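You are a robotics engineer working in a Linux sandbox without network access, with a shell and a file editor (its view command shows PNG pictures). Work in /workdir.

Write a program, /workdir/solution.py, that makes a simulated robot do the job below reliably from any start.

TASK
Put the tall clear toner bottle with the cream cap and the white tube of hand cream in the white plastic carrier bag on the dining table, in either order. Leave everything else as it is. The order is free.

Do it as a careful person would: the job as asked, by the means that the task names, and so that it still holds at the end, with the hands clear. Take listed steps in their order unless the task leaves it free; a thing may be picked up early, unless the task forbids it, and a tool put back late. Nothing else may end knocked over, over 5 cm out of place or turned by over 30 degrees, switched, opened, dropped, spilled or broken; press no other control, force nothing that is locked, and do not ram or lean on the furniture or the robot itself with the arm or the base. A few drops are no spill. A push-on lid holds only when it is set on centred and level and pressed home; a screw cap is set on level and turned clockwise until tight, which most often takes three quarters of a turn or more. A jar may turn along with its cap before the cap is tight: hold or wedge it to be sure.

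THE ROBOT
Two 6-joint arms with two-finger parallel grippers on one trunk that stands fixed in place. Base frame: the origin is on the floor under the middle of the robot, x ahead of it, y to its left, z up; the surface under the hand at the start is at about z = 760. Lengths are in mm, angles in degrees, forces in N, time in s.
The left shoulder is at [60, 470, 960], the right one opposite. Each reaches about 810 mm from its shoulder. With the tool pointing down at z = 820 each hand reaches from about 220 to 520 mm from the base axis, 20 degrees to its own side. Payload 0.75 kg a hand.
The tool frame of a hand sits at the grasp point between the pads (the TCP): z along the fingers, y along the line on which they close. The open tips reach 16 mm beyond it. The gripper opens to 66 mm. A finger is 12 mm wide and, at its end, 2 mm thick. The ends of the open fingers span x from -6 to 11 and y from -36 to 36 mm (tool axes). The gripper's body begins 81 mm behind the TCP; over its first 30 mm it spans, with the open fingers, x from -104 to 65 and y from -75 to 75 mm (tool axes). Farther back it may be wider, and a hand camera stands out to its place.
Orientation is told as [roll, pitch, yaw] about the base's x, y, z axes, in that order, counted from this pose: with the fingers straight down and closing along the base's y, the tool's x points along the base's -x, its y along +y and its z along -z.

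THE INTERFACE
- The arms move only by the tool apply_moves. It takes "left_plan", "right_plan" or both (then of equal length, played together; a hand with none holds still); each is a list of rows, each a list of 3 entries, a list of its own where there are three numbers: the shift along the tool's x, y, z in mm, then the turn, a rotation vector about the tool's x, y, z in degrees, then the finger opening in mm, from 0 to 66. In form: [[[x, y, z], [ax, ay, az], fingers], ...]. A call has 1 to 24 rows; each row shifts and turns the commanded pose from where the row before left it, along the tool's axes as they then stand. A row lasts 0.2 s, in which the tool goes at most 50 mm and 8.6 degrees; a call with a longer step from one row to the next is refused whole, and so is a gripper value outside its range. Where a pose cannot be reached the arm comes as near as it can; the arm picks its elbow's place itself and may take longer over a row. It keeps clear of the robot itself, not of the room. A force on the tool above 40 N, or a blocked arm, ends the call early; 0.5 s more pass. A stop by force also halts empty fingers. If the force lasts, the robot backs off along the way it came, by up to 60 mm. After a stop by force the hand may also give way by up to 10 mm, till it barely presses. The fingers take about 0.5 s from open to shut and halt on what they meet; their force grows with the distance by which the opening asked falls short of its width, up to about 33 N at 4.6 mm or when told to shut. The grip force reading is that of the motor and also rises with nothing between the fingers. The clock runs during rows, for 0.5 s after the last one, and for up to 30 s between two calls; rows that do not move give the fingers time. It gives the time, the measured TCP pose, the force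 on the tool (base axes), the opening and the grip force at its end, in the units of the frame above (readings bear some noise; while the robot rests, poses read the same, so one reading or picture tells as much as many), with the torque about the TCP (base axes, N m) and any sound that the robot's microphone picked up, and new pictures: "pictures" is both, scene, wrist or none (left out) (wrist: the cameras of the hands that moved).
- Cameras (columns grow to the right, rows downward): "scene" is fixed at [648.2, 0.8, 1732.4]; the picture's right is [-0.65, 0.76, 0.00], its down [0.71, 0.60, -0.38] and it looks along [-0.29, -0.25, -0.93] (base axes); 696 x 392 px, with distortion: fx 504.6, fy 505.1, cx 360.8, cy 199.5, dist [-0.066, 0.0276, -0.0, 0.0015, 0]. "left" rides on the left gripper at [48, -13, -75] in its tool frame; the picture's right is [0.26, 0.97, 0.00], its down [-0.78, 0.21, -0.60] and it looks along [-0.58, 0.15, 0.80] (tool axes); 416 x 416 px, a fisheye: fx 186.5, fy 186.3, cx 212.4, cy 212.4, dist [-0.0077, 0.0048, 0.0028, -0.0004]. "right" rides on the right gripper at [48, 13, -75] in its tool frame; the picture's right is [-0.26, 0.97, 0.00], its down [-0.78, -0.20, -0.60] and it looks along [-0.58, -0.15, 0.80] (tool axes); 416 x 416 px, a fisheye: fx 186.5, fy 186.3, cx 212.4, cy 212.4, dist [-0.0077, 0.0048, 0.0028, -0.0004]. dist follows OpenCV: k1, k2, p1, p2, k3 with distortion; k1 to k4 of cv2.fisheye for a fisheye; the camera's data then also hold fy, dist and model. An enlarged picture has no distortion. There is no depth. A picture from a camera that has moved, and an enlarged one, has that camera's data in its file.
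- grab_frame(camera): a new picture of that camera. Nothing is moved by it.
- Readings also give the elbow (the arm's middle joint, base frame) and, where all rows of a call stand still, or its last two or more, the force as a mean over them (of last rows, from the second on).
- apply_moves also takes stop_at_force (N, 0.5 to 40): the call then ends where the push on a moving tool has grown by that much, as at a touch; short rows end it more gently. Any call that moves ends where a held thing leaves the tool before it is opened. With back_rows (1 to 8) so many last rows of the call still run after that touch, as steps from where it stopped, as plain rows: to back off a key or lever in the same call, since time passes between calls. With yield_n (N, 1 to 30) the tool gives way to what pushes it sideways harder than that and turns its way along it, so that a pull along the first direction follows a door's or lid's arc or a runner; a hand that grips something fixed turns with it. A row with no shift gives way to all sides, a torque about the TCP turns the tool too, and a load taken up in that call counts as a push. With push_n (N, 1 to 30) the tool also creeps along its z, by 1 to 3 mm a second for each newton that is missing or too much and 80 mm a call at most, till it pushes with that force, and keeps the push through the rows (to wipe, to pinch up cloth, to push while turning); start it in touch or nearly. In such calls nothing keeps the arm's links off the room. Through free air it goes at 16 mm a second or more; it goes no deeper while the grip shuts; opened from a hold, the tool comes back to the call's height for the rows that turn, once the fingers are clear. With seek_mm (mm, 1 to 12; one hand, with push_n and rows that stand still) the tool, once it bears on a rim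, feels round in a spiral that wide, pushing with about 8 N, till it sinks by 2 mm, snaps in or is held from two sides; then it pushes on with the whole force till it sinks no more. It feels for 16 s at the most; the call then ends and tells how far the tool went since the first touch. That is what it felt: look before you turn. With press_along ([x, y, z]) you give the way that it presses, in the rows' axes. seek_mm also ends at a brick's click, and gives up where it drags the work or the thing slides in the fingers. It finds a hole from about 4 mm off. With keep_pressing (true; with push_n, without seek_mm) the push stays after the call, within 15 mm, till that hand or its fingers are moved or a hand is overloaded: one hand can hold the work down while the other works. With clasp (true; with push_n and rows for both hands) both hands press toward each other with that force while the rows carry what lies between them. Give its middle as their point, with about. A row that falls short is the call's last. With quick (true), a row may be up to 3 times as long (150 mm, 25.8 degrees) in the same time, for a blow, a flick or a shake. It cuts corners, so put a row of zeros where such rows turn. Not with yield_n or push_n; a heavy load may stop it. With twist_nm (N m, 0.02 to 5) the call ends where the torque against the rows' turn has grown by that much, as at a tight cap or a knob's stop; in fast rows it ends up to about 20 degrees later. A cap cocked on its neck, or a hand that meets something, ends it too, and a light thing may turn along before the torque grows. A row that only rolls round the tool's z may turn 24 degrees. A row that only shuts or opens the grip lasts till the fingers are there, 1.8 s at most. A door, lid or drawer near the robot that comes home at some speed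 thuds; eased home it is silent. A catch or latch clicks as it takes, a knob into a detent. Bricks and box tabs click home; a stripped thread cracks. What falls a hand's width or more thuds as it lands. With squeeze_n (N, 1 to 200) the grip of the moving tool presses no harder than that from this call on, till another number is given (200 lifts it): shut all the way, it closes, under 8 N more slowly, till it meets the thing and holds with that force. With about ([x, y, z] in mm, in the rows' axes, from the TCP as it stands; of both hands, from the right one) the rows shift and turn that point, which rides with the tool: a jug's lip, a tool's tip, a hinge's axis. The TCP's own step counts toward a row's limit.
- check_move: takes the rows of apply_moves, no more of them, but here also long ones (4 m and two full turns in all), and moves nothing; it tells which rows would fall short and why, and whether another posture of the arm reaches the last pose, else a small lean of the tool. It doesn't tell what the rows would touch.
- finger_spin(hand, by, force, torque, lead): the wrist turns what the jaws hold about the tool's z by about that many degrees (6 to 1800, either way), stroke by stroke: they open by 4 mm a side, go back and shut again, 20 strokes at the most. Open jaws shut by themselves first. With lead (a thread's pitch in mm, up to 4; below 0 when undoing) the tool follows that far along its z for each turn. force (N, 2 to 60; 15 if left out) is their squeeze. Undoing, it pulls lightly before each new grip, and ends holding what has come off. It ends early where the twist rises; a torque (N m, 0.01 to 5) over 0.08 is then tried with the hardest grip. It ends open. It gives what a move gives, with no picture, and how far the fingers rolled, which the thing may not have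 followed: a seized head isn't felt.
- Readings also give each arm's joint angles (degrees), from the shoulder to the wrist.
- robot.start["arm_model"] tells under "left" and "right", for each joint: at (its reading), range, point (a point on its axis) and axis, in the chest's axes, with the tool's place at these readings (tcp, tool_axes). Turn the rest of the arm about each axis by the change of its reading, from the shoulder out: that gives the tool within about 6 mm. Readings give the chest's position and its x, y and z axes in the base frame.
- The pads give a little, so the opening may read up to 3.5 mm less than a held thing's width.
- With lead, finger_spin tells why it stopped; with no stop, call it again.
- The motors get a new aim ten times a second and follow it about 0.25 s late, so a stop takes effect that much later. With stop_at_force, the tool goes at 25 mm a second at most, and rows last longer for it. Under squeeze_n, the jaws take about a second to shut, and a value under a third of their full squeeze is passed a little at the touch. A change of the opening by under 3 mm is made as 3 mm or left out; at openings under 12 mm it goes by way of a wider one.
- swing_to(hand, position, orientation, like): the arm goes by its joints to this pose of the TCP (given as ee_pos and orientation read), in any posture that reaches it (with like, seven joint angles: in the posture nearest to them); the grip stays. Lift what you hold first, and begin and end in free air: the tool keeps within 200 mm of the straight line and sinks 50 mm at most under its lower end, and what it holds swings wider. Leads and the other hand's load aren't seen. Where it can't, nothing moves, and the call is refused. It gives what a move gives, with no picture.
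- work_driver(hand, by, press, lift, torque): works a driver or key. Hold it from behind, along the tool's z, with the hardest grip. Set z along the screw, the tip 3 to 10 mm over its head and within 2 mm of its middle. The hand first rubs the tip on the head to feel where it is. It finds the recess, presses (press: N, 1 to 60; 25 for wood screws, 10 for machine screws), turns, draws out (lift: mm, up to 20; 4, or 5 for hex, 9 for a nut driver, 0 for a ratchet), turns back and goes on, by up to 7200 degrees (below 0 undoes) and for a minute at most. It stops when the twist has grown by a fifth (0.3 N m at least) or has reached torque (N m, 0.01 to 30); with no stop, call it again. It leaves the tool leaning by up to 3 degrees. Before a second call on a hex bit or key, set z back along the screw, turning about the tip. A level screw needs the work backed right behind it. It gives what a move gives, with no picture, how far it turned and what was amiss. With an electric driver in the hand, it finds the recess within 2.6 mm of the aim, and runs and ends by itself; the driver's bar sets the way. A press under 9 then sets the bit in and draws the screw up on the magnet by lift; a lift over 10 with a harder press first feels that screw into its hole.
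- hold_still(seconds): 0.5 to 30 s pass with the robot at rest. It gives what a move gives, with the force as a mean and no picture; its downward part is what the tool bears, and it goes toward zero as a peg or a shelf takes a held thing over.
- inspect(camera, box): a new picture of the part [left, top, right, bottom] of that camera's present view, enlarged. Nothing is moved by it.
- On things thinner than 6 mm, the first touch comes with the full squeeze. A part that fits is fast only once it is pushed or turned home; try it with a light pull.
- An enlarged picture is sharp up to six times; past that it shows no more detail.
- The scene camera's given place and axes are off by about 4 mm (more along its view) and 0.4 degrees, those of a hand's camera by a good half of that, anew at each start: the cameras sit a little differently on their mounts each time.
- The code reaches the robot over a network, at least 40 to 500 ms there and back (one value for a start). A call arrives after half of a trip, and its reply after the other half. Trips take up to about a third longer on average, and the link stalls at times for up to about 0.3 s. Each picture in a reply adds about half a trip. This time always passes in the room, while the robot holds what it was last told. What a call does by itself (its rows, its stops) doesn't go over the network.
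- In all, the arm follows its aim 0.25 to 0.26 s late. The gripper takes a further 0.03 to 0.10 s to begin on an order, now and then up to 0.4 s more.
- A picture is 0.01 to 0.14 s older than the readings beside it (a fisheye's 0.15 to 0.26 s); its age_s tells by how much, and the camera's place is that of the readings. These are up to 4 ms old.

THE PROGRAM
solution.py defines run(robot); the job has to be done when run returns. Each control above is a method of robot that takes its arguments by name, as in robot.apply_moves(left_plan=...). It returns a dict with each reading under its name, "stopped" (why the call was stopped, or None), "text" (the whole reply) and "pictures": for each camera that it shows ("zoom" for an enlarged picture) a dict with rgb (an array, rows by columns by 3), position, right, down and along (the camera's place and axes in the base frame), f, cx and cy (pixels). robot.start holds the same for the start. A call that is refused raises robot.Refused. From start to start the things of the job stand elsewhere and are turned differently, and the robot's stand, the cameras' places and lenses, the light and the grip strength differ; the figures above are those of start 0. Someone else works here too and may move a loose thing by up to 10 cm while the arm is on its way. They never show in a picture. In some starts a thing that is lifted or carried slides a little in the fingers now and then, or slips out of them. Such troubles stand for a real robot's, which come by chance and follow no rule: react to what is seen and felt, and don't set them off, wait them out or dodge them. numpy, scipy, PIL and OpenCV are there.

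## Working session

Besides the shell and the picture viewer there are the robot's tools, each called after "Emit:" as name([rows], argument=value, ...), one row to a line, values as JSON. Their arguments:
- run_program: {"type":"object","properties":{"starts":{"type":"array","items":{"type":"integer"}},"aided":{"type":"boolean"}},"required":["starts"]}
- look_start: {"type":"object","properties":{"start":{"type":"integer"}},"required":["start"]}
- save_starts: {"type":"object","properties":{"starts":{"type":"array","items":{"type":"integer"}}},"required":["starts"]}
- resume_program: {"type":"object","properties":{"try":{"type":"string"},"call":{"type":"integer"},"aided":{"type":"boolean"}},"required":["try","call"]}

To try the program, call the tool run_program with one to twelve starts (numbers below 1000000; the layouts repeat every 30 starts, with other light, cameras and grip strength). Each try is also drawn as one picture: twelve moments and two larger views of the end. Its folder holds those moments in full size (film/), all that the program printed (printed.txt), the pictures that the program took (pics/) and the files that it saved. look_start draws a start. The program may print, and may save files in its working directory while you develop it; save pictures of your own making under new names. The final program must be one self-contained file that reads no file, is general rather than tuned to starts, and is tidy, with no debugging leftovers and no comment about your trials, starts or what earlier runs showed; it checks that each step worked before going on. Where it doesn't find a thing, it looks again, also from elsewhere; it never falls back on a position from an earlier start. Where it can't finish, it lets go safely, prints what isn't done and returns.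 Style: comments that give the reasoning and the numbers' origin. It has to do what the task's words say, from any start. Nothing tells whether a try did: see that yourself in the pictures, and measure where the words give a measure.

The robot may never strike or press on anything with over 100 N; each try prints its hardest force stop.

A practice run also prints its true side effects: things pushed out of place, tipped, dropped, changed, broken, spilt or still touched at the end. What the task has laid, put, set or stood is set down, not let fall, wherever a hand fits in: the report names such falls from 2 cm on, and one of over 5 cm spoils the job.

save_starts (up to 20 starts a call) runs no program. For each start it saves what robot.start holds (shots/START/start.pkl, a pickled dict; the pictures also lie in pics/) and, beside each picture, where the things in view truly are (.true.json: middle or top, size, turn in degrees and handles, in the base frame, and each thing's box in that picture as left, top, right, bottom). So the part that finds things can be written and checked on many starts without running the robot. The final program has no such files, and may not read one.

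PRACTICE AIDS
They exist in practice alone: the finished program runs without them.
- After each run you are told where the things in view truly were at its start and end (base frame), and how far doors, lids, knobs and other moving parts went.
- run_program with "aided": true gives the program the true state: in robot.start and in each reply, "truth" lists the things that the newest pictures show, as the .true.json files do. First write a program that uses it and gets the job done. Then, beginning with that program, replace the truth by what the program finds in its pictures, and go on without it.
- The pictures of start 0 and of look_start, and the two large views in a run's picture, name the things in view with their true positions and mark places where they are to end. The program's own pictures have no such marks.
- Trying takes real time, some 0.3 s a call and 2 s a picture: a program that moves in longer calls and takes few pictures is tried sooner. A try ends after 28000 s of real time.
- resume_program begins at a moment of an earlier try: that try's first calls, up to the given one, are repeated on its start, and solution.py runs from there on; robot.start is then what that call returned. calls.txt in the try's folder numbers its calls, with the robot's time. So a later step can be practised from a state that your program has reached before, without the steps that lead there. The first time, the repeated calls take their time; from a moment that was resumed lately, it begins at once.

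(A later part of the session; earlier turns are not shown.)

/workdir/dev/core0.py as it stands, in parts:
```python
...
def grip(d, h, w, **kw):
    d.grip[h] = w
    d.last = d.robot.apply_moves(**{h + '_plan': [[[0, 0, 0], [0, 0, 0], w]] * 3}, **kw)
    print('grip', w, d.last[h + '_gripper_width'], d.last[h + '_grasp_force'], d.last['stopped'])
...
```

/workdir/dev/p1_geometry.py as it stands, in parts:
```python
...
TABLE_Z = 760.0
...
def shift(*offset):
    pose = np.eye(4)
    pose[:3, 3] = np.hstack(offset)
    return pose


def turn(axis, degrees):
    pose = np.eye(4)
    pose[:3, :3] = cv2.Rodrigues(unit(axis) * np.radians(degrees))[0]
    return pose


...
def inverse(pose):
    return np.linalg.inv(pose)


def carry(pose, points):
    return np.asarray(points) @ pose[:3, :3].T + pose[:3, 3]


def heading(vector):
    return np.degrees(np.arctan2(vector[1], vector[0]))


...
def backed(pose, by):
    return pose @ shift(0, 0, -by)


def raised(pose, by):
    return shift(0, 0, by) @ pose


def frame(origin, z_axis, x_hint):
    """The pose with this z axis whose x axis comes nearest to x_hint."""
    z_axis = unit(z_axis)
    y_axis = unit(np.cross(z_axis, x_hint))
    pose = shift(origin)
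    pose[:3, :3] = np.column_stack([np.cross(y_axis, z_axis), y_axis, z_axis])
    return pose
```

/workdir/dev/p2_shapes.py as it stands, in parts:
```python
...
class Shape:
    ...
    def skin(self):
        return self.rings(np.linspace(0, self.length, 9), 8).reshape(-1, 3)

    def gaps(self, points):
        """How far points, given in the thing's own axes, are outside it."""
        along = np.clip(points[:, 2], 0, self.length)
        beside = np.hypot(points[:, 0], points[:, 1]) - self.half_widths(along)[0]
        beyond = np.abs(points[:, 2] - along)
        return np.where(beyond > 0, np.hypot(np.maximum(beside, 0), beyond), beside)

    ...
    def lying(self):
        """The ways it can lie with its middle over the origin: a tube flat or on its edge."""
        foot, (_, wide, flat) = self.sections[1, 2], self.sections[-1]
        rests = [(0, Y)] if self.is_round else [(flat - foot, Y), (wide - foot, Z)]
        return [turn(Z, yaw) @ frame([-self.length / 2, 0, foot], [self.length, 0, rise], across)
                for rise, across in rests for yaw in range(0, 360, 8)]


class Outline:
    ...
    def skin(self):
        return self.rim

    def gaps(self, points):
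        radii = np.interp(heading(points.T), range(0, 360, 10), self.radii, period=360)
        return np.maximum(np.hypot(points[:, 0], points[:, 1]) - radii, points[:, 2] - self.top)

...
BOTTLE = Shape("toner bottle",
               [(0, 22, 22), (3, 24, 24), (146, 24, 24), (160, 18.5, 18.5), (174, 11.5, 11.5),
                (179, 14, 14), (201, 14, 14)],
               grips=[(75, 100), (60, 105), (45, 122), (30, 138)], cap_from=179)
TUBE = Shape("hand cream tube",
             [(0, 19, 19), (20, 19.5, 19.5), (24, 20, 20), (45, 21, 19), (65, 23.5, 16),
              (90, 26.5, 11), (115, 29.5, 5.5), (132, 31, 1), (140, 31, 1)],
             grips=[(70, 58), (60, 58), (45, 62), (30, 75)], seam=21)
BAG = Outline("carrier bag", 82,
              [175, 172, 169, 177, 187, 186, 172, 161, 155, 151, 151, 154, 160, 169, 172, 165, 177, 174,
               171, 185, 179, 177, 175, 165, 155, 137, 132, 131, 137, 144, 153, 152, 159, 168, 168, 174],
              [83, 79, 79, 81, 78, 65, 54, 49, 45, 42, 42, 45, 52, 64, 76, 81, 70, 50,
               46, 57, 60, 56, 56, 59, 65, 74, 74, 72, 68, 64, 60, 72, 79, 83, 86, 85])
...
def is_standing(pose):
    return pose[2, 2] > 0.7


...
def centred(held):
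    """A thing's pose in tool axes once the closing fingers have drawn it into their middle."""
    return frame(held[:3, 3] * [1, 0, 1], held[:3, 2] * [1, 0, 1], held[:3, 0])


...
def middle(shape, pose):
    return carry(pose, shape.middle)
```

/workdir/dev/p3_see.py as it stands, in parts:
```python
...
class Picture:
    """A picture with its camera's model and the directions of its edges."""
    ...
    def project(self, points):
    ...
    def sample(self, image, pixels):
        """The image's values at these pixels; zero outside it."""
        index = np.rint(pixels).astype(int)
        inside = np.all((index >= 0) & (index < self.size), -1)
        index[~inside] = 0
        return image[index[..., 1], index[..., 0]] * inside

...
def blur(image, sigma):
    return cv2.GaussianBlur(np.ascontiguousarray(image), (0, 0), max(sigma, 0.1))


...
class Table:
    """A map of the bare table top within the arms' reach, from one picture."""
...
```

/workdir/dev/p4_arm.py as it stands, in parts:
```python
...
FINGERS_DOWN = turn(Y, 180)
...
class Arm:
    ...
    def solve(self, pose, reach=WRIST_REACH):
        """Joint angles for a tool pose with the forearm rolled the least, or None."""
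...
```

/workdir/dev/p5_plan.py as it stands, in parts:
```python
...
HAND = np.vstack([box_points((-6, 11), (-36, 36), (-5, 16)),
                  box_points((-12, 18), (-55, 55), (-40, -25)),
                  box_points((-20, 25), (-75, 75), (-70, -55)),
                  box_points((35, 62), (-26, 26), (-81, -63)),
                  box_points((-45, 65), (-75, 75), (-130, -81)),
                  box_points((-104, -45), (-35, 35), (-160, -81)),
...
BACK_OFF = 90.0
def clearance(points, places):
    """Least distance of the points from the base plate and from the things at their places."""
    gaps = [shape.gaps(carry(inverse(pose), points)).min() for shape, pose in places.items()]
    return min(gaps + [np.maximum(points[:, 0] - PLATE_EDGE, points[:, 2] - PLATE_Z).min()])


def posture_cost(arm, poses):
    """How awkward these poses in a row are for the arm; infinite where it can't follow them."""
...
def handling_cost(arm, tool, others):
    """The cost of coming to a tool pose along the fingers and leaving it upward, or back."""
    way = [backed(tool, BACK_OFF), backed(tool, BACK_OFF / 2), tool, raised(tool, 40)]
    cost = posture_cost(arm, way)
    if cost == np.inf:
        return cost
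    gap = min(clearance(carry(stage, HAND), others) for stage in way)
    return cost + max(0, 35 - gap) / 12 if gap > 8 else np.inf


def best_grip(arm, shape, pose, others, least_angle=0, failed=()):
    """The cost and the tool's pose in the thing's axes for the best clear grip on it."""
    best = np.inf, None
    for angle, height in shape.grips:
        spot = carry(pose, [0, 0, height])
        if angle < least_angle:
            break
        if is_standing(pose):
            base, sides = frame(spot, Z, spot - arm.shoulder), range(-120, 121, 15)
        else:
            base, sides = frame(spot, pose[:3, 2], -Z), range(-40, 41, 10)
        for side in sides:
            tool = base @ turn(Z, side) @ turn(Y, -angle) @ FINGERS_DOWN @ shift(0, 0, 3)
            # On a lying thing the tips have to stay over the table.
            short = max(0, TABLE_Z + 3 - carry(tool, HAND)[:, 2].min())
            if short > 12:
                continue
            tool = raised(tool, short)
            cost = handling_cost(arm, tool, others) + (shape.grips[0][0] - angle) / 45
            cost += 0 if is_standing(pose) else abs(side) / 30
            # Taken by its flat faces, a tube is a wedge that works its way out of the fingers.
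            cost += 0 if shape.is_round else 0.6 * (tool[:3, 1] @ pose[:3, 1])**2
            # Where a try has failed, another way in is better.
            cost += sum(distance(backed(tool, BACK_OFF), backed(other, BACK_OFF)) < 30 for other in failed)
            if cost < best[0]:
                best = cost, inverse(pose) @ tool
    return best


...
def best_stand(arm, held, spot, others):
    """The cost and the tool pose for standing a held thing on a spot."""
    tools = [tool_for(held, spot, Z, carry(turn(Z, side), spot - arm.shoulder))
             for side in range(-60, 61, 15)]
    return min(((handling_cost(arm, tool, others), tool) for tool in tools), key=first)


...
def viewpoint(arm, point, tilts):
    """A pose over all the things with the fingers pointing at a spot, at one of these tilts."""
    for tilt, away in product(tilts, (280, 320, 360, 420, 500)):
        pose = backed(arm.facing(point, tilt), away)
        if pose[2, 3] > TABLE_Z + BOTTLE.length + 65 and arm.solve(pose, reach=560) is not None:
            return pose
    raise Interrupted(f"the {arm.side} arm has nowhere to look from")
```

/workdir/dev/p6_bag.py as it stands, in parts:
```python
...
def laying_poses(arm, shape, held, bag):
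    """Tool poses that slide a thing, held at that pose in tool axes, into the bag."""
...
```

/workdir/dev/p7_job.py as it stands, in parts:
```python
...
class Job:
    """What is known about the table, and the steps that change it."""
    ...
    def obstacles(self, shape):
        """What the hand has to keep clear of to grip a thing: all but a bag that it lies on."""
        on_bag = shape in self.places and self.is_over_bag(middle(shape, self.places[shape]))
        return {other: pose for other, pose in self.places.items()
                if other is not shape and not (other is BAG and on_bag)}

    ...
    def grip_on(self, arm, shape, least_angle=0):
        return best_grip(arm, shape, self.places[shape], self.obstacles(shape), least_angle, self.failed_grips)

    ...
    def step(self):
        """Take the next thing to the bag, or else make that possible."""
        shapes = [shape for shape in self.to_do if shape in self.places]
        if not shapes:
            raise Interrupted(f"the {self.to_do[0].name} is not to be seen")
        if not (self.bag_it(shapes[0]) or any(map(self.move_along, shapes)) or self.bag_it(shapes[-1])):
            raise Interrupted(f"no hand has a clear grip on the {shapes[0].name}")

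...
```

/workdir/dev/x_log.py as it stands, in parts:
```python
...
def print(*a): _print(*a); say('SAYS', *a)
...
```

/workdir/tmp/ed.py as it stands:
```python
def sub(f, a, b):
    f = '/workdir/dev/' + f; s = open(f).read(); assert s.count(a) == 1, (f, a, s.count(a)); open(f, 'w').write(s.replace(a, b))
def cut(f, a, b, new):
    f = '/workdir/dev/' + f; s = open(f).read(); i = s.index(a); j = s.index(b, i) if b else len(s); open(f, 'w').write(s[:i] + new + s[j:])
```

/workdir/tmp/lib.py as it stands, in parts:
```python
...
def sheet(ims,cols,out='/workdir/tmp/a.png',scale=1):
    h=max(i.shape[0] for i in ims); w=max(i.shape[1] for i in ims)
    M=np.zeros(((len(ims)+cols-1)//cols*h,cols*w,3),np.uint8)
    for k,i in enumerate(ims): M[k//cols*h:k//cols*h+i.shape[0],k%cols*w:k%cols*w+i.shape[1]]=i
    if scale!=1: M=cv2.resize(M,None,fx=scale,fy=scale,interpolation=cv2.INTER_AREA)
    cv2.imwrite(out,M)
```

View /workdir/runs/018_start7/film.png

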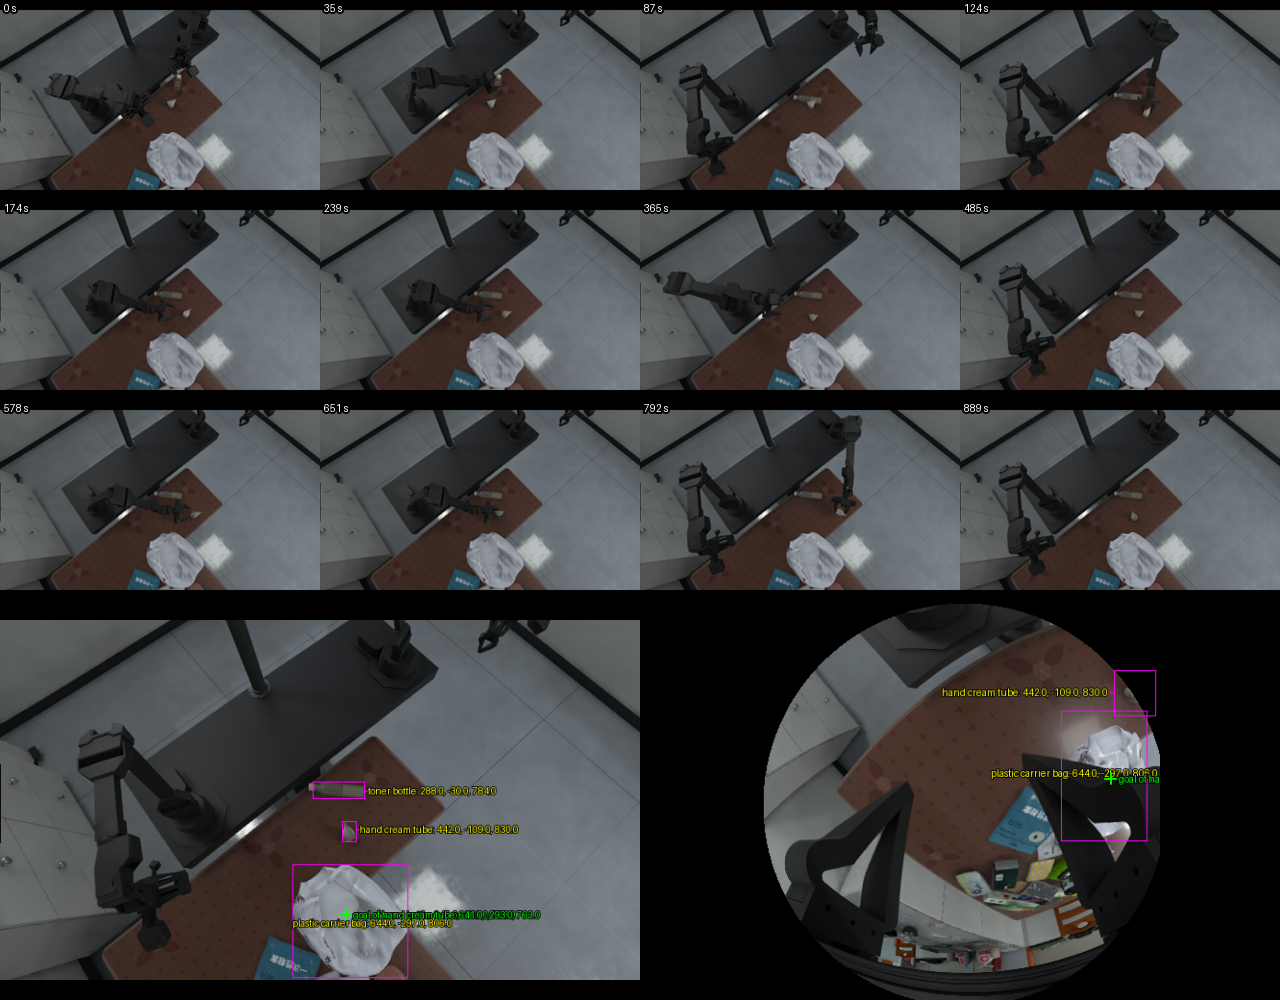

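```bash
cd /workdir; cat tmp/lib.py; cat tmp/t2.py; grep -n "SURVEY\|PICK\|SAYS" runs/018_start7/log.txt | cut -c1-200
```

```text
import pickle, sys, time, json, glob, os
src=''.join(open('/workdir/dev/'+f).read() for f in sorted(os.listdir('/workdir/dev')) if f[0]=='p' and f.endswith('.py'))
exec(compile(src,'parts','exec'))
np.set_printoptions(precision=1, suppress=True, linewidth=170)
def tpose(T, sh):
    t = T[sh.name]
    if sh is BOTTLE and 'toner bottle cap' in T:
        a = unit(np.array(T['toner bottle cap']['centre']) - t['centre']); return frame(np.array(t['centre']) - 99 * a, a, X if abs(a[0]) < .9 else Y)
    return shift(np.array(t['centre']) - sh.length / 2 * Z) @ turn(Z, t['yaw'])
def draw(pic, items, text='', gain=1.3):
    im=np.clip(pic.rgb[...,::-1]*gain,0,255).astype(np.uint8).copy()
    for sh,pose,col in items:
        pts=pic.project(carry(pose,sh.contour(pic,pose,100)[0]))
        for u in pts: cv2.circle(im,(int(round(u[0])),int(round(u[1]))),1,col,-1)
    for i,t in enumerate(text.split('\n')): cv2.putText(im,t,(3,14+15*i),0,0.45,(0,255,255),1)
    return im
def sheet(ims,cols,out='/workdir/tmp/a.png',scale=1):
    h=max(i.shape[0] for i in ims); w=max(i.shape[1] for i in ims)
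    M=np.zeros(((len(ims)+cols-1)//cols*h,cols*w,3),np.uint8)
    for k,i in enumerate(ims): M[k//cols*h:k//cols*h+i.shape[0],k%cols*w:k%cols*w+i.shape[1]]=i
    if scale!=1: M=cv2.resize(M,None,fx=scale,fy=scale,interpolation=cv2.INTER_AREA)
    cv2.imwrite(out,M)
exec(open('/workdir/tmp/lib.py').read())
for s in (map(int,sys.argv[1:]) if sys.argv[1:] else range(30)):
    class R: start=pickle.load(open(f'shots/{s}/start.pkl','rb'))
    T=json.load(open(f'shots/{s}/pics/000_scene.true.json')); T=T if isinstance(T,list) else T['things']; T={t['name']:t for t in T}
    j=Job(R); j.places={BAG:shift(T['plastic carrier bag']['centre'][:2],760),BOTTLE:tpose(T,BOTTLE),TUBE:tpose(T,TUBE)}
    j.table=Table(Picture(R.start['pictures']['scene'],.7)); j.table.bare[:]=False; c=j.table.cells; j.table.bare=(c[...,0]>200)&(c[...,0]<600)&(c[...,1]<200)&(BAG.gaps(carry(inverse(j.places[BAG]),c.reshape(-1,3))).reshape(c.shape[:2])>0)
    out=[]
    def pick(arm,shape,grip):
        tool=j.places[shape]@grip; out.append(f"{arm.side[0]} {shape.name[:4]} a{np.degrees(np.arccos(-grip[2,2])):.0f} c{handling_cost(arm,tool,j.obstacles(shape)):.1f}"); viewpoint(j.right,middle(BAG,j.places[BAG]),(10,20,30,40)); viewpoint(arm,middle(shape,j.places[shape]),(50,40,30,20,10))
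        j.arm,j.load,j.held=arm,shape,inverse(grip); del j.places[shape]
    def lay(): w=laying_poses(j.right,j.load,j.held,j.places[BAG]); out.append('bag lean %.0f |'%np.degrees(np.arcsin(abs(w[-1][2,1])))); j.to_do.remove(j.load)
    def stand(spot): j.places[j.load]=best_stand(j.arm,j.held,spot,j.places)[1]@j.held; out.append(f'{spot[:2]} |')
    j.pick,j.lay_in_bag,j.stand=pick,lay,stand
    t=time.time()
    try:
        for _ in range(5):
            if j.to_do: j.step()
    except Interrupted as e: out.append(str(e))
    print(s,j.places[BAG][0,3],*out,'%.1fs'%(time.time()-t))
10:SURVEY [('ton', '[-351 366 100]'), ('han', '[-278 240 70]')] bag [646 -300 760] yaw 2 todo ['ton', 'han']
11:PICK right toner bottle [285 55 760] standing angle 60 h 104 across 23 q [67 30 108 0 -19 0] cost 2.20
42:SAYS Looking again, because the right arm stopped in row 6 (right hand): the held thing left the tool; the commanded pose is now the measured one.
48:SAYS Looking again, because the toner bottle is not in the fingers.
86:SURVEY [('han', '[-276 236 70]'), ('ton', '[-27 -203 24]')] bag [647 -300 760] yaw 2 todo ['ton', 'han']
87:PICK left hand cream tube [364 -73 760] standing angle 70 h 57 across 50 q [-55 47 95 35 -36 -23] cost 0.66
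162:SURVEY [('han', '[-156 267 70]'), ('ton', '[-347 274 24]')] bag [647 -300 760] yaw 2 todo ['ton', 'han']
163:PICK right hand cream tube [482 -38 760] standing angle 70 h 57 across 41 q [46 44 102 0 -36 0] cost 0.00
197:SAYS Looking again, because the hand cream tube has slipped in the fingers.
234:SURVEY [('han', '[-162 263 70]'), ('ton', '[-349 273 24]')] bag [647 -300 760] yaw 2 todo ['ton', 'han']
235:PICK right hand cream tube [478 -42 760] standing angle 70 h 57 across 84 q [46 44 103 0 -37 0] cost 0.00
266:SAYS Looking again, because the hand cream tube has slipped in the fingers.
301:SURVEY [('han', '[-152 267 70]'), ('ton', '[-348 274 24]')] bag [647 -300 760] yaw 2 todo ['ton', 'han']
302:PICK right hand cream tube [487 -38 760] standing angle 70 h 57 across 87 q [46 45 100 0 -35 0] cost 0.00
371:SURVEY [('han', '[-203 185 70]'), ('ton', '[-349 274 24]')] bag [647 -300 760] yaw 2 todo ['ton', 'han']
372:PICK right hand cream tube [439 -121 760] standing angle 70 h 57 across 89 q [43 37 123 0 -49 0] cost 0.00
443:SURVEY [('han', '[-117 309 70]'), ('ton', '[-349 273 24]')] bag [647 -301 760] yaw 2 todo ['ton', 'han']
444:PICK right hand cream tube [522 5 760] standing angle 70 h 57 across 88 q [46 51 84 0 -26 0] cost 0.02
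515:SURVEY [('han', '[-195 232 70]'), ('ton', '[-348 274 24]')] bag [647 -301 760] yaw 2 todo ['ton', 'han']
516:PICK right hand cream tube [445 -75 760] standing angle 70 h 57 across 88 q [46 40 114 0 -43 0] cost 0.00
583:SURVEY [('han', '[-115 307 70]'), ('ton', '[-347 275 24]')] bag [646 -300 760] yaw 2 todo ['ton', 'han']
584:PICK right hand cream tube [522 3 760] standing angle 70 h 57 across 87 q [46 52 84 0 -26 0] cost 0.01
654:SURVEY [('han', '[-194 230 70]'), ('ton', '[-349 273 24]')] bag [647 -301 760] yaw 1 todo ['ton', 'han']
655:PICK right hand cream tube [447 -75 760] standing angle 70 h 57 across 86 q [46 40 113 0 -43 0] cost 0.00
722:SURVEY [('han', '[-117 308 70]'), ('ton', '[-349 273 24]')] bag [646 -301 760] yaw 1 todo ['ton', 'han']
723:PICK right hand cream tube [522 4 760] standing angle 70 h 57 across 85 q [46 52 83 0 -25 0] cost 0.03
754:SAYS Looking again, because the hand cream tube has slipped in the fingers.
794:SURVEY [('han', '[-97 323 70]'), ('ton', '[-348 273 24]')] bag [647 -301 760] yaw 2 todo ['ton', 'han']
795:PICK left hand cream tube [541 19 760] standing angle 70 h 57 across 0 q [-43 50 89 0 -28 0] cost 0.00
866:SURVEY [('han', '[-158 262 70]'), ('ton', '[-349 273 24]')] bag [647 -300 760] yaw 2 todo ['ton', 'han']
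867:PICK right hand cream tube [482 -42 760] standing angle 70 h 57 across 38 q [46 45 101 0 -35 0] cost 0.00
924:SAYS The toner bottle is NOT in the bag.
925:SAYS The hand cream tube is NOT in the bag.
```

```bash
cd /workdir; for s in 2 4 9 25 16; do echo == $s; grep "SURVEY\|PICK\|SAYS\|stopped\|confirm_ car" runs/018_start$s/log.txt | cut -c1-200; done
```

```text
== 2
SURVEY [('ton', '[-325 226 100]'), ('han', '[-221 445 70]')] bag [646 -245 760] yaw 1 todo ['ton', 'han']
PICK right toner bottle [315 -27 760] standing angle 75 h 99 across 0 q [45 34 118 -55 -57 24] cost 1.09
     fit take_bea/confirm_ car 0.65 moved [0 0 0] err [2 3 0]
     fit take_bea/confirm_ car 0.65 moved [0 1 0] err [2 3 0]
     fit lay_in_b/confirm_ car 0.52 moved [1 0 0] err [3 3 0]
     fit lay_in_b/confirm_ car 0.51 moved [1 1 0] err [3 3 0]
SURVEY [('han', '[-245 417 70]')] bag [632 -237 760] yaw -4 todo ['han']
PICK left hand cream tube [414 195 760] standing angle 60 h 57 across 55 q [-38 26 136 0 -42 0] cost 0.35
SURVEY [('han', '[-210 290 70]')] bag [631 -237 760] yaw -5 todo ['han']
PICK right hand cream tube [448 72 760] standing angle 70 h 57 across 40 q [54 51 85 0 -26 0] cost 0.01
     fit lay_in_b/confirm_ car 0.34 moved [0 0 0] err [-6 6 0]
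     fit lay_in_b/confirm_ car 0.36 moved [1 0 0] err [-6 6 0]
SURVEY [('ton', '[-15 27 24]'), ('han', '[-89 0 11]')] bag [636 -234 760] yaw -9 todo []
SAYS The toner bottle is in the bag.
SAYS The hand cream tube is in the bag.
== 4
SURVEY [('ton', '[-133 229 100]'), ('han', '[-238 336 70]')] bag [690 -237 760] yaw 1 todo ['ton', 'han']
PICK right toner bottle [552 -10 760] standing angle 75 h 99 across 62 q [49 50 82 40 -32 -30] cost 1.19
     fit take_bea/confirm_ car 0.73 moved [2 -1 0] err [-3 9 0]
     fit take_bea/confirm_ car 0.74 moved [2 -1 0] err [-3 9 0]
     fit lay_in_b/confirm_ car 0.59 moved [2 -1 0] err [-2 9 0]
     fit lay_in_b/confirm_ car 0.59 moved [3 -1 0] err [-2 9 0]
SURVEY [('ton', '[-29 23 24]'), ('han', '[-196 355 70]')] bag [676 -240 760] yaw 6 todo ['han']
PICK right hand cream tube [446 94 760] standing angle 70 h 57 across 54 q [55 54 80 0 -23 0] cost 0.13
     fit lay_in_b/confirm_ car 0.58 moved [-1 -1 0] err [-4 10 0]
     fit lay_in_b/confirm_ car 0.59 moved [-1 -1 0] err [-4 9 0]
SURVEY [('ton', '[-10 26 24]'), ('han', '[-83 12 12]')] bag [662 -245 760] yaw 8 todo []
SAYS The toner bottle is in the bag.
SAYS The hand cream tube is in the bag.
== 9
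SURVEY [('ton', '[-209 272 100]'), ('han', '[-232 393 70]')] bag [643 -239 760] yaw 1 todo ['ton', 'han']
PICK right toner bottle [428 27 760] standing angle 75 h 99 across 36 q [54 41 101 0 -37 0] cost 0.00
     fit take_bea/confirm_ car 0.59 moved [0 0 0] err [0 8 0]
     fit take_bea/confirm_ car 0.59 moved [1 0 0] err [0 7 0]
     fit lay_in_b/confirm_ car 0.61 moved [0 0 0] err [0 7 0]
     fit lay_in_b/confirm_ car 0.62 moved [0 0 0] err [0 8 0]
SURVEY [('ton', '[-30 20 25]'), ('han', '[-251 366 70]')] bag [634 -231 760] yaw -3 todo ['han']
PICK right hand cream tube [401 147 760] standing angle 70 h 57 across 41 q [61 58 70 0 -18 0] cost 0.37
     fit lay_in_b/confirm_ car 0.46 moved [-1 0 0] err [-4 12 0]
     fit lay_in_b/confirm_ car 0.46 moved [-1 0 0] err [-3 12 0]
SURVEY [('ton', '[-14 28 24]'), ('han', '[-81 10 12]')] bag [635 -230 760] yaw -4 todo []
SAYS The toner bottle is in the bag.
SAYS The hand cream tube is in the bag.
== 25
SURVEY [('ton', '[-378 323 100]'), ('han', '[-194 202 70]')] bag [632 -196 760] yaw 1 todo ['ton', 'han']
PICK right toner bottle [246 119 760] standing angle 75 h 99 across 12 q [61 45 91 -62 -47 39] cost 3.05
     fit take_bea/confirm_ car 0.67 moved [0 -1 0] err [-12 0 0]
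     fit take_bea/confirm_ car 0.68 moved [0 -1 0] err [-12 1 0]
     fit lay_in_b/confirm_ car 0.62 moved [0 -1 0] err [-12 1 0]
     fit lay_in_b/confirm_ car 0.63 moved [0 -1 0] err [-12 0 0]
SURVEY [('ton', '[-27 19 22]'), ('han', '[-188 192 70]')] bag [616 -194 760] yaw -1 todo ['han']
PICK right hand cream tube [433 1 760] standing angle 70 h 57 across 33 q [51 44 102 0 -36 0] cost 1.13
     fit lay_in_b/confirm_ car 0.53 moved [-2 1 0] err [-18 3 0]
     fit lay_in_b/confirm_ car 0.55 moved [-2 1 0] err [-18 3 0]
SURVEY [('ton', '[-14 23 23]'), ('han', '[-72 8 11]')] bag [602 -199 760] yaw -3 todo []
SAYS The toner bottle is in the bag.
SAYS The hand cream tube is in the bag.
== 16
SURVEY [('ton', '[-237 354 100]'), ('han', '[-88 387 70]')] bag [639 -248 760] yaw 2 todo ['ton', 'han']
PICK right toner bottle [390 96 760] standing angle 75 h 99 across 30 q [60 46 90 0 -31 0] cost 0.31
     fit take_bea/confirm_ car 0.66 moved [-1 -1 0] err [-6 -2 0]
     fit take_bea/confirm_ car 0.67 moved [-1 0 0] err [-6 -2 0]
SAYS Looking again, because the toner bottle has slipped in the fingers.
SURVEY [('ton', '[-226 367 101]'), ('han', '[-87 387 70]')] bag [639 -248 760] yaw 2 todo ['ton', 'han']
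PICK right toner bottle [400 110 760] standing angle 75 h 99 across 31 q [59 49 84 0 -27 0] cost 0.00
     fit lay_in_b/confirm_ car 0.61 moved [-1 0 0] err [-6 -2 0]
     fit lay_in_b/confirm_ car 0.63 moved [0 1 0] err [-5 -1 0]
SURVEY [('ton', '[-37 17 24]'), ('han', '[-85 383 70]')] bag [628 -247 760] yaw 1 todo ['han']
PICK left hand cream tube [538 135 760] standing angle 70 h 57 across 72 q [-35 42 107 0 -39 0] cost 0.00
SAYS Looking again, because the hand cream tube has slipped in the fingers.
SURVEY [('ton', '[-37 17 24]'), ('han', '[-80 377 70]')] bag [628 -247 760] yaw 0 todo ['han']
PICK left hand cream tube [545 129 760] standing angle 70 h 57 across 90 q [-35 43 104 0 -37 0] cost 0.00
SURVEY [('ton', '[-39 17 24]'), ('han', '[-153 290 70]')] bag [628 -248 760] yaw 0 todo ['han']
PICK right hand cream tube [474 42 760] standing angle 70 h 57 across 5 q [51 51 85 0 -26 0] cost 0.00
     fit lay_in_b/confirm_ car 0.56 moved [-1 1 0] err [-6 0 0]
     fit lay_in_b/confirm_ car 0.57 moved [-1 1 0] err [-6 0 0]
SURVEY [('ton', '[-14 26 25]'), ('han', '[-78 -1 9]')] bag [628 -244 760] yaw 1 todo []
SAYS The toner bottle is in the bag.
SAYS The hand cream tube is in the bag.
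```

```bash
cd /workdir; cat > tmp/t3.py <<'P'
exec(open('/workdir/tmp/lib.py').read())
L=pickle.load(open('runs/018_start7/log.pkl','rb'))
f=[x for x in L['fits'] if x[0][-1]=='find_on_table' and x[1].startswith('ton') and x[6]>0.6][-1]
pose=f[7]; print(pose)
class R: start=pickle.load(open(f'shots/7/start.pkl','rb'))
j=Job(R); j.places={BAG:shift(647,-300,760),BOTTLE:pose,TUBE:shift(482,-38,760)}
for arm in (j.left,j.right):
  print(arm.side,j.grip_on(arm,BOTTLE)[0])
  for angle,height in BOTTLE.grips:
    spot=carry(pose,[0,0,height]); base=frame(spot,pose[:3,2],-Z)
    for side in (-20,0,20):
        tool = base @ turn(Z, side) @ turn(Y, -angle) @ FINGERS_DOWN @ shift(0, 0, 3)
        way = [backed(tool, BACK_OFF), backed(tool, BACK_OFF / 2), tool, raised(tool, 40)]
        print(angle,side,'short %.0f'%(TABLE_Z + 3 - carry(tool, HAND)[:, 2].min()),arm.solve(way[0]),arm.solve(tool),posture_cost(arm,way),[round(clearance(carry(s,HAND),j.obstacles(BOTTLE))) for s in way])
P
python3 tmp/t3.py
```

```text
[[  0.7   0.   -0.7 363.5]
 [ -0.7   0.   -0.7  32.4]
 [  0.    1.    0.  784. ]
 [  0.    0.    0.    1. ]]
left inf
75 -20 short 10 None None inf [66, 41, 13, 40]
75 0 short -1 None [-70.3  59.4  47.5  13.9  79.6  62.8] inf [56, 40, 0, 36]
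75 20 short 10 [-77.1  36.7  76.9  26.9  59.8  44.2] [-73.2  47.4  74.1  29.2  51.2  43.4] 0.48622640873413964 [31, 9, -10, 22]
60 -20 short 10 None None inf [27, 6, -6, 10]
60 0 short -2 None None inf [42, 6, -16, 7]
60 20 short 10 [-83.2  49.3  58.8  36.1  78.9  38.3] [-77.8  55.6  61.5  38.6  68.7  36.8] 0.8499795682273932 [18, -10, -23, -6]
45 -20 short 8 None None inf [-11, -25, -32, -14]
45 0 short -3 None None inf [-4, -36, -39, -22]
45 20 short 8 None None inf [-18, -47, -43, -25]
30 -20 short 39 None None inf [-53, -61, -58, -38]
30 0 short 30 None None inf [-55, -68, -64, -40]
30 20 short 39 None None inf [-67, -69, -72, -43]
right inf
75 -20 short 10 None [ 55.7  33.5 102.1  33.7  29.  167.2] inf [66, 41, 13, 40]
75 0 short -1 [  65.1   21.5   99.9   -7.7   44.9 -153.7] [  64.    34.5   97.1   -9.1   34.6 -152.8] 0.15198208873978653 [56, 40, 0, 36]
75 20 short 10 [  76.    30.1   88.8  -28.4   61.6 -136.4] [  71.4   39.7   89.5  -32.2   50.7 -134.1] 0.5371442332822514 [31, 9, -10, 22]
60 -20 short 10 [ 55.9  12.7 125.1  53.   13.3 148.7] [ 58.4  30.2 114.5  85.4   9.2 117.6] inf [27, 6, -6, 10]
60 0 short -2 [  69.5   14.5  118.1  -33.3   23.4 -126.2] [  66.6   30.9  110.   -45.8   15.8 -115.2] inf [42, 6, -16, 7]
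60 20 short 10 [  80.6   22.8  108.1  -48.8   45.6 -114.3] [  74.    35.5  103.2  -57.4   37.1 -109.1] 0.9568514861867222 [18, -10, -23, -6]
45 -20 short 8 [  63.    11.7  141.1    0.9  -21.2 -153.3] [  62.9   30.2  126.     0.6  -24.6 -153.1] 0.21923122688385507 [-11, -25, -32, -14]
45 0 short -3 [ 76.2  12.8 134.5  72.5 -23.5 133.3] [ 70.4  30.3 122.   54.  -23.2 147.9] 1.3054710159433707 [-4, -36, -39, -22]
45 20 short 8 [ 86.4  20.  125.3 -82.6  41.5 -76.2] [ 77.1  34.  116.3  83.5 -36.5 111.5] inf [-18, -47, -43, -25]
30 -20 short 39 [  73.9   22.   150.2   20.7  -54.6 -160.3] [  68.7   35.4  132.6   15.9  -50.4 -160.9] 0.34539608419559376 [-53, -61, -58, -38]
30 0 short 30 [ 84.2  21.2 144.7  47.5 -49.8 168. ] None inf [-55, -68, -64, -40]
30 20 short 39 [ 92.1  25.5 137.3  69.3 -54.5 138.9] [ 79.7  37.3 125.3  56.3 -51.1 140.8] 1.1550835967347695 [-67, -69, -72, -43]
```

```bash
cd /workdir; cat > tmp/e1.py <<'P'
exec(open('/workdir/tmp/ed.py').read())
sub('p5_plan.py','''    if cost == np.inf:
        return cost
    gap''','''    if cost == np.inf or carry(tool, HAND)[:, 2].min() < TABLE_Z:
        return np.inf
    gap''')
sub('p5_plan.py','''    for angle, height in shape.grips:
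        spot = carry(pose, [0, 0, height])
        if angle < least_angle:
            break
''','''    best_angle, low_grip = shape.grips[0]
    # A lying thing can also be taken from straight above, which needs the least room.
    for angle, height in shape.grips if is_standing(pose) else [(90, low_grip), *shape.grips]:
        spot = carry(pose, [0, 0, height])
        if angle < least_angle:
            break
''')
sub('p5_plan.py','(shape.grips[0][0] - angle) / 45','abs(best_angle - angle) / 45')
P
python3 tmp/e1.py; cat > tmp/t4.py <<'P'
exec(open('/workdir/tmp/lib.py').read())
class R: start=pickle.load(open(f'shots/7/start.pkl','rb'))
rng=np.random.default_rng(1)
from collections import Counter
for shape in (BOTTLE,TUBE):
  res=Counter()
  for k in range(int(sys.argv[1])):
    j=Job(R); bag=shift(rng.choice([644,644,694]),rng.choice([-197,-247,-297]),760)
    posts=shape.lying()
    while True:
        pose=shift(rng.uniform(230,600),rng.uniform(-350,200),760)@posts[rng.integers(len(posts) if shape is BOTTLE else 45)]
        j.places={BAG:bag}
        if shape is BOTTLE: j.places[TUBE]=shift(rng.uniform(300,550),rng.uniform(-60,200),760)@turn(Z,rng.uniform(0,180))
        if clearance(carry(pose,shape.skin()),j.places)>0 and carry(pose,shape.skin())[:,0].min()>185 and (shape is TUBE or clearance(carry(j.places[TUBE],TUBE.skin()),{BAG:bag})>20): break
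    j.places[shape]=pose
    if shape is TUBE: j.to_do=[TUBE]
    j.table=Table(Picture(R.start['pictures']['scene'],.7)); j.table.bare[:]=False; c=j.table.cells; j.table.bare=(c[...,0]>200)&(c[...,0]<600)&(c[...,1]<200)&(BAG.gaps(carry(inverse(j.places[BAG]),c.reshape(-1,3))).reshape(c.shape[:2])>0)
    out=[]
    def pick(arm,sh,grip):
        tool=j.places[sh]@grip; out.append(f"{arm.side[0]} {sh.name[:4]} a{np.degrees(np.arccos(-grip[2,2])):.0f} c{handling_cost(arm,tool,j.obstacles(sh)):.1f}"); viewpoint(arm,middle(sh,j.places[sh]),(50,40,30,20,10) if is_standing(j.places[sh]) else (10,20,30,40))
        j.arm,j.load,j.held=arm,sh,centred(inverse(grip)); del j.places[sh]
    def lay(): w=laying_poses(j.right,j.load,j.held,j.places[BAG]); out.append('bag lean %.0f |'%np.degrees(np.arcsin(abs(w[-1][2,1])))); j.to_do.remove(j.load)
    def stand(spot): j.places[j.load]=best_stand(j.arm,j.held,spot,j.places)[1]@j.held; out.append(f'{spot[:2]} |')
    j.pick,j.lay_in_bag,j.stand=pick,lay,stand
    t=time.time()
    try:
        for _ in range(5):
            if j.to_do: j.step()
    except Interrupted as e: out.append(str(e))
    res[not j.to_do]+=1
    if j.to_do or len(sys.argv)>2: print(bag[:2,3],middle(shape,pose)[:2],'yaw %.0f'%heading(pose[:3,2]),*out,'%.1fs'%(time.time()-t))
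  print(shape.name,res)
P
time python3 tmp/t4.py 50
```

```text
[ 644. -197.] [ 438.  -136.7] yaw -120 l hand a70 c0.0 [440. 120.] | r hand a70 c0.3 [400.  80.] | r hand a70 c0.0 [400.  80.] | r hand a70 c0.0 [400.  80.] | r hand a70 c0.0 [400.  80.] | 10.1s
[ 694. -197.] [504.1   7.9] yaw 16 r hand a30 c0.0 [ 440. -120.] | r hand a70 c0.0 [ 440. -120.] | r hand a70 c0.0 [ 440. -120.] | r hand a70 c0.0 [ 440. -120.] | r hand a70 c0.0 [ 440. -120.] | 11.5s
[ 644. -247.] [586.4  64.4] yaw 0 l hand a60 c0.5 [400.  40.] | l hand a60 c0.0 [400.  40.] | l hand a60 c0.0 [400.  40.] | l hand a60 c0.0 [400.  40.] | l hand a60 c0.0 [400.  40.] | 4.9s
[ 694. -297.] [580.4   6.9] yaw -160 r hand a30 c0.1 [ 480. -120.] | r hand a70 c0.0 [ 480. -120.] | r hand a70 c0.0 [ 480. -120.] | r hand a70 c0.0 [ 480. -120.] | r hand a70 c0.0 [ 480. -120.] | 12.1s
[ 694. -247.] [579.6  96.8] yaw 8 r hand a70 c0.6 [440. -40.] | r hand a70 c0.0 [440. -40.] | r hand a70 c0.0 [440. -40.] | r hand a70 c0.0 [440. -40.] | r hand a70 c0.0 [440. -40.] | 12.4s
toner bottle Counter({True: 45, False: 5})
[ 694. -247.] [445.   98.3] yaw -112 no hand has a clear grip on the hand cream tube 0.3s
[ 694. -197.] [423.8  90.1] yaw -64 no hand has a clear grip on the hand cream tube 0.3s
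[ 644. -197.] [390.8  93.8] yaw 8 no hand has a clear grip on the hand cream tube 0.2s
[ 644. -297.] [463.3 101.2] yaw -40 no hand has a clear grip on the hand cream tube 0.0s
[ 694. -197.] [533.8  76.2] yaw 56 no hand has a clear grip on the hand cream tube 0.0s
[ 694. -197.] [339.6 176.6] yaw -160 no hand has a clear grip on the hand cream tube 0.3s
[ 644. -197.] [558.3 110.2] yaw -104 no hand has a clear grip on the hand cream tube 0.0s
[ 644. -197.] [471.7 169.9] yaw 144 no hand has a clear grip on the hand cream tube 0.0s
[ 694. -297.] [314.5  73.8] yaw 96 no hand has a clear grip on the hand cream tube 0.3s
[ 644. -297.] [ 389.7 -199.2] yaw -56 no hand has a clear grip on the hand cream tube 0.0s
[ 644. -297.] [ 243.2 -325.9] yaw 80 no hand has a clear grip on the hand cream tube 0.0s
[ 694. -297.] [348.2  85.8] yaw 120 no hand has a clear grip on the hand cream tube 0.0s
[ 644. -197.] [551.9 128. ] yaw -40 no hand has a clear grip on the hand cream tube 0.0s
[ 644. -297.] [493.5  65.7] yaw -104 no hand has a clear grip on the hand cream tube 0.0s
[ 644. -247.] [507.2  37.7] yaw 48 no hand has a clear grip on the hand cream tube 0.0s
[ 644. -197.] [536.4  90.1] yaw 144 no hand has a clear grip on the hand cream tube 0.0s
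[ 644. -197.] [430.6  -6.9] yaw 40 no hand has a clear grip on the hand cream tube 0.0s
[ 644. -247.] [459.5  63.5] yaw 24 no hand has a clear grip on the hand cream tube 0.0s
[ 644. -247.] [589.1  41.7] yaw -32 no hand has a clear grip on the hand cream tube 0.0s
[ 694. -197.] [397.1 158. ] yaw 144 no hand has a clear grip on the hand cream tube 0.0s
[ 694. -297.] [559.6 147.2] yaw 40 no hand has a clear grip on the hand cream tube 0.0s
[ 644. -197.] [300.8 177.2] yaw 120 no hand has a clear grip on the hand cream tube 0.2s
[ 644. -297.] [539.5 185. ] yaw -56 no hand has a clear grip on the hand cream tube 0.0s
[ 694. -247.] [404.4 -26. ] yaw 0 no hand has a clear grip on the hand cream tube 0.0s
[ 644. -297.] [581.6 -82.4] yaw -24 no hand has a clear grip on the hand cream tube 0.0s
[ 694. -247.] [309.5  32.2] yaw 80 no hand has a clear grip on the hand cream tube 0.3s
[ 694. -247.] [557.7  66.5] yaw -112 no hand has a clear grip on the hand cream tube 0.0s
[ 644. -297.] [ 245.5 -291.1] yaw 96 no hand has a clear grip on the hand cream tube 0.0s
hand cream tube Counter({False: 28, True: 22})
real	1m15.995s
user	1m15.618s
sys	0m0.548s
```

```bash
cd /workdir; for r in runs/018_start{2,4,9,25,16} runs/017_*; do grep -o "han\[[-0-9 ]*\]t[0-9]*" $r/log.txt | tail -1; done; python3 - <<'P'
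import pickle
L=pickle.load(open('runs/018_start9/log.pkl','rb'))
print(L['calls'][-1][6]['hand cream tube'])
P
```

```text
han[546 -220 773]t99
han[583 -253 773]t98
han[555 -219 773]t98
han[542 -187 773]t98
han[556 -240 773]t98
han[545 -228 773]t98
han[559 -234 773]t98
han[462 96 831]t5
han[553 -209 785]t85
han[533 -76 773]t98
han[514 -243 773]t98
han[556 -290 773]t98
han[566 -174 779]t91
han[561 -177 773]t98
han[599 -184 773]t98
han[514 -295 773]t98
han[410 139 830]t0
{'name': 'hand cream tube', 'centre': [555.0, -219.0, 773.0], 'size': [62.0, 40.0, 140.0], 'yaw': -168.0, 'tilt': 98, 'foot_top_z': [742.0, 804.0]}
```

```bash
cd /workdir; ls runs/018_start7/pics | grep scene | head -20; cat > tmp/v8.py <<'P'
exec(open('/workdir/tmp/lib.py').read())
L=pickle.load(open('runs/018_start7/log.pkl','rb'))
sc=[x[2] for x in L['fits'] if x[0][-1]=='find_bag']
ps=[];last=None
for d in sc:
    if d['rgb'].shape[1]==696 and (last is None or not np.array_equal(last,d['rgb'])): ps.append(Picture(d,.7)); last=d['rgb']
T=Table(ps[0]); ims=[]
r=[blur(p.sample(p.redness,p.project(T.cells)),1.5) for p in ps[:4]]
for x in r[:2]: ims.append(cv2.applyColorMap(np.clip(x*500,0,255).astype(np.uint8),2))
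for x in r[1:]: ims.append(cv2.applyColorMap(np.clip(np.abs(x-r[0])*1000,0,255).astype(np.uint8),2))
sheet(ims,5,scale=2)
P
python3 tmp/v8.py
```

```text
000_scene.json
000_scene.png
006_scene.json
006_scene.png
039_scene.json
039_scene.png
114_scene.json
114_scene.png
166_scene.json
166_scene.png
213_scene.json
213_scene.png
259_scene.json
259_scene.png
307_scene.json
307_scene.png
354_scene.json
354_scene.png
397_scene.json
397_scene.png
```

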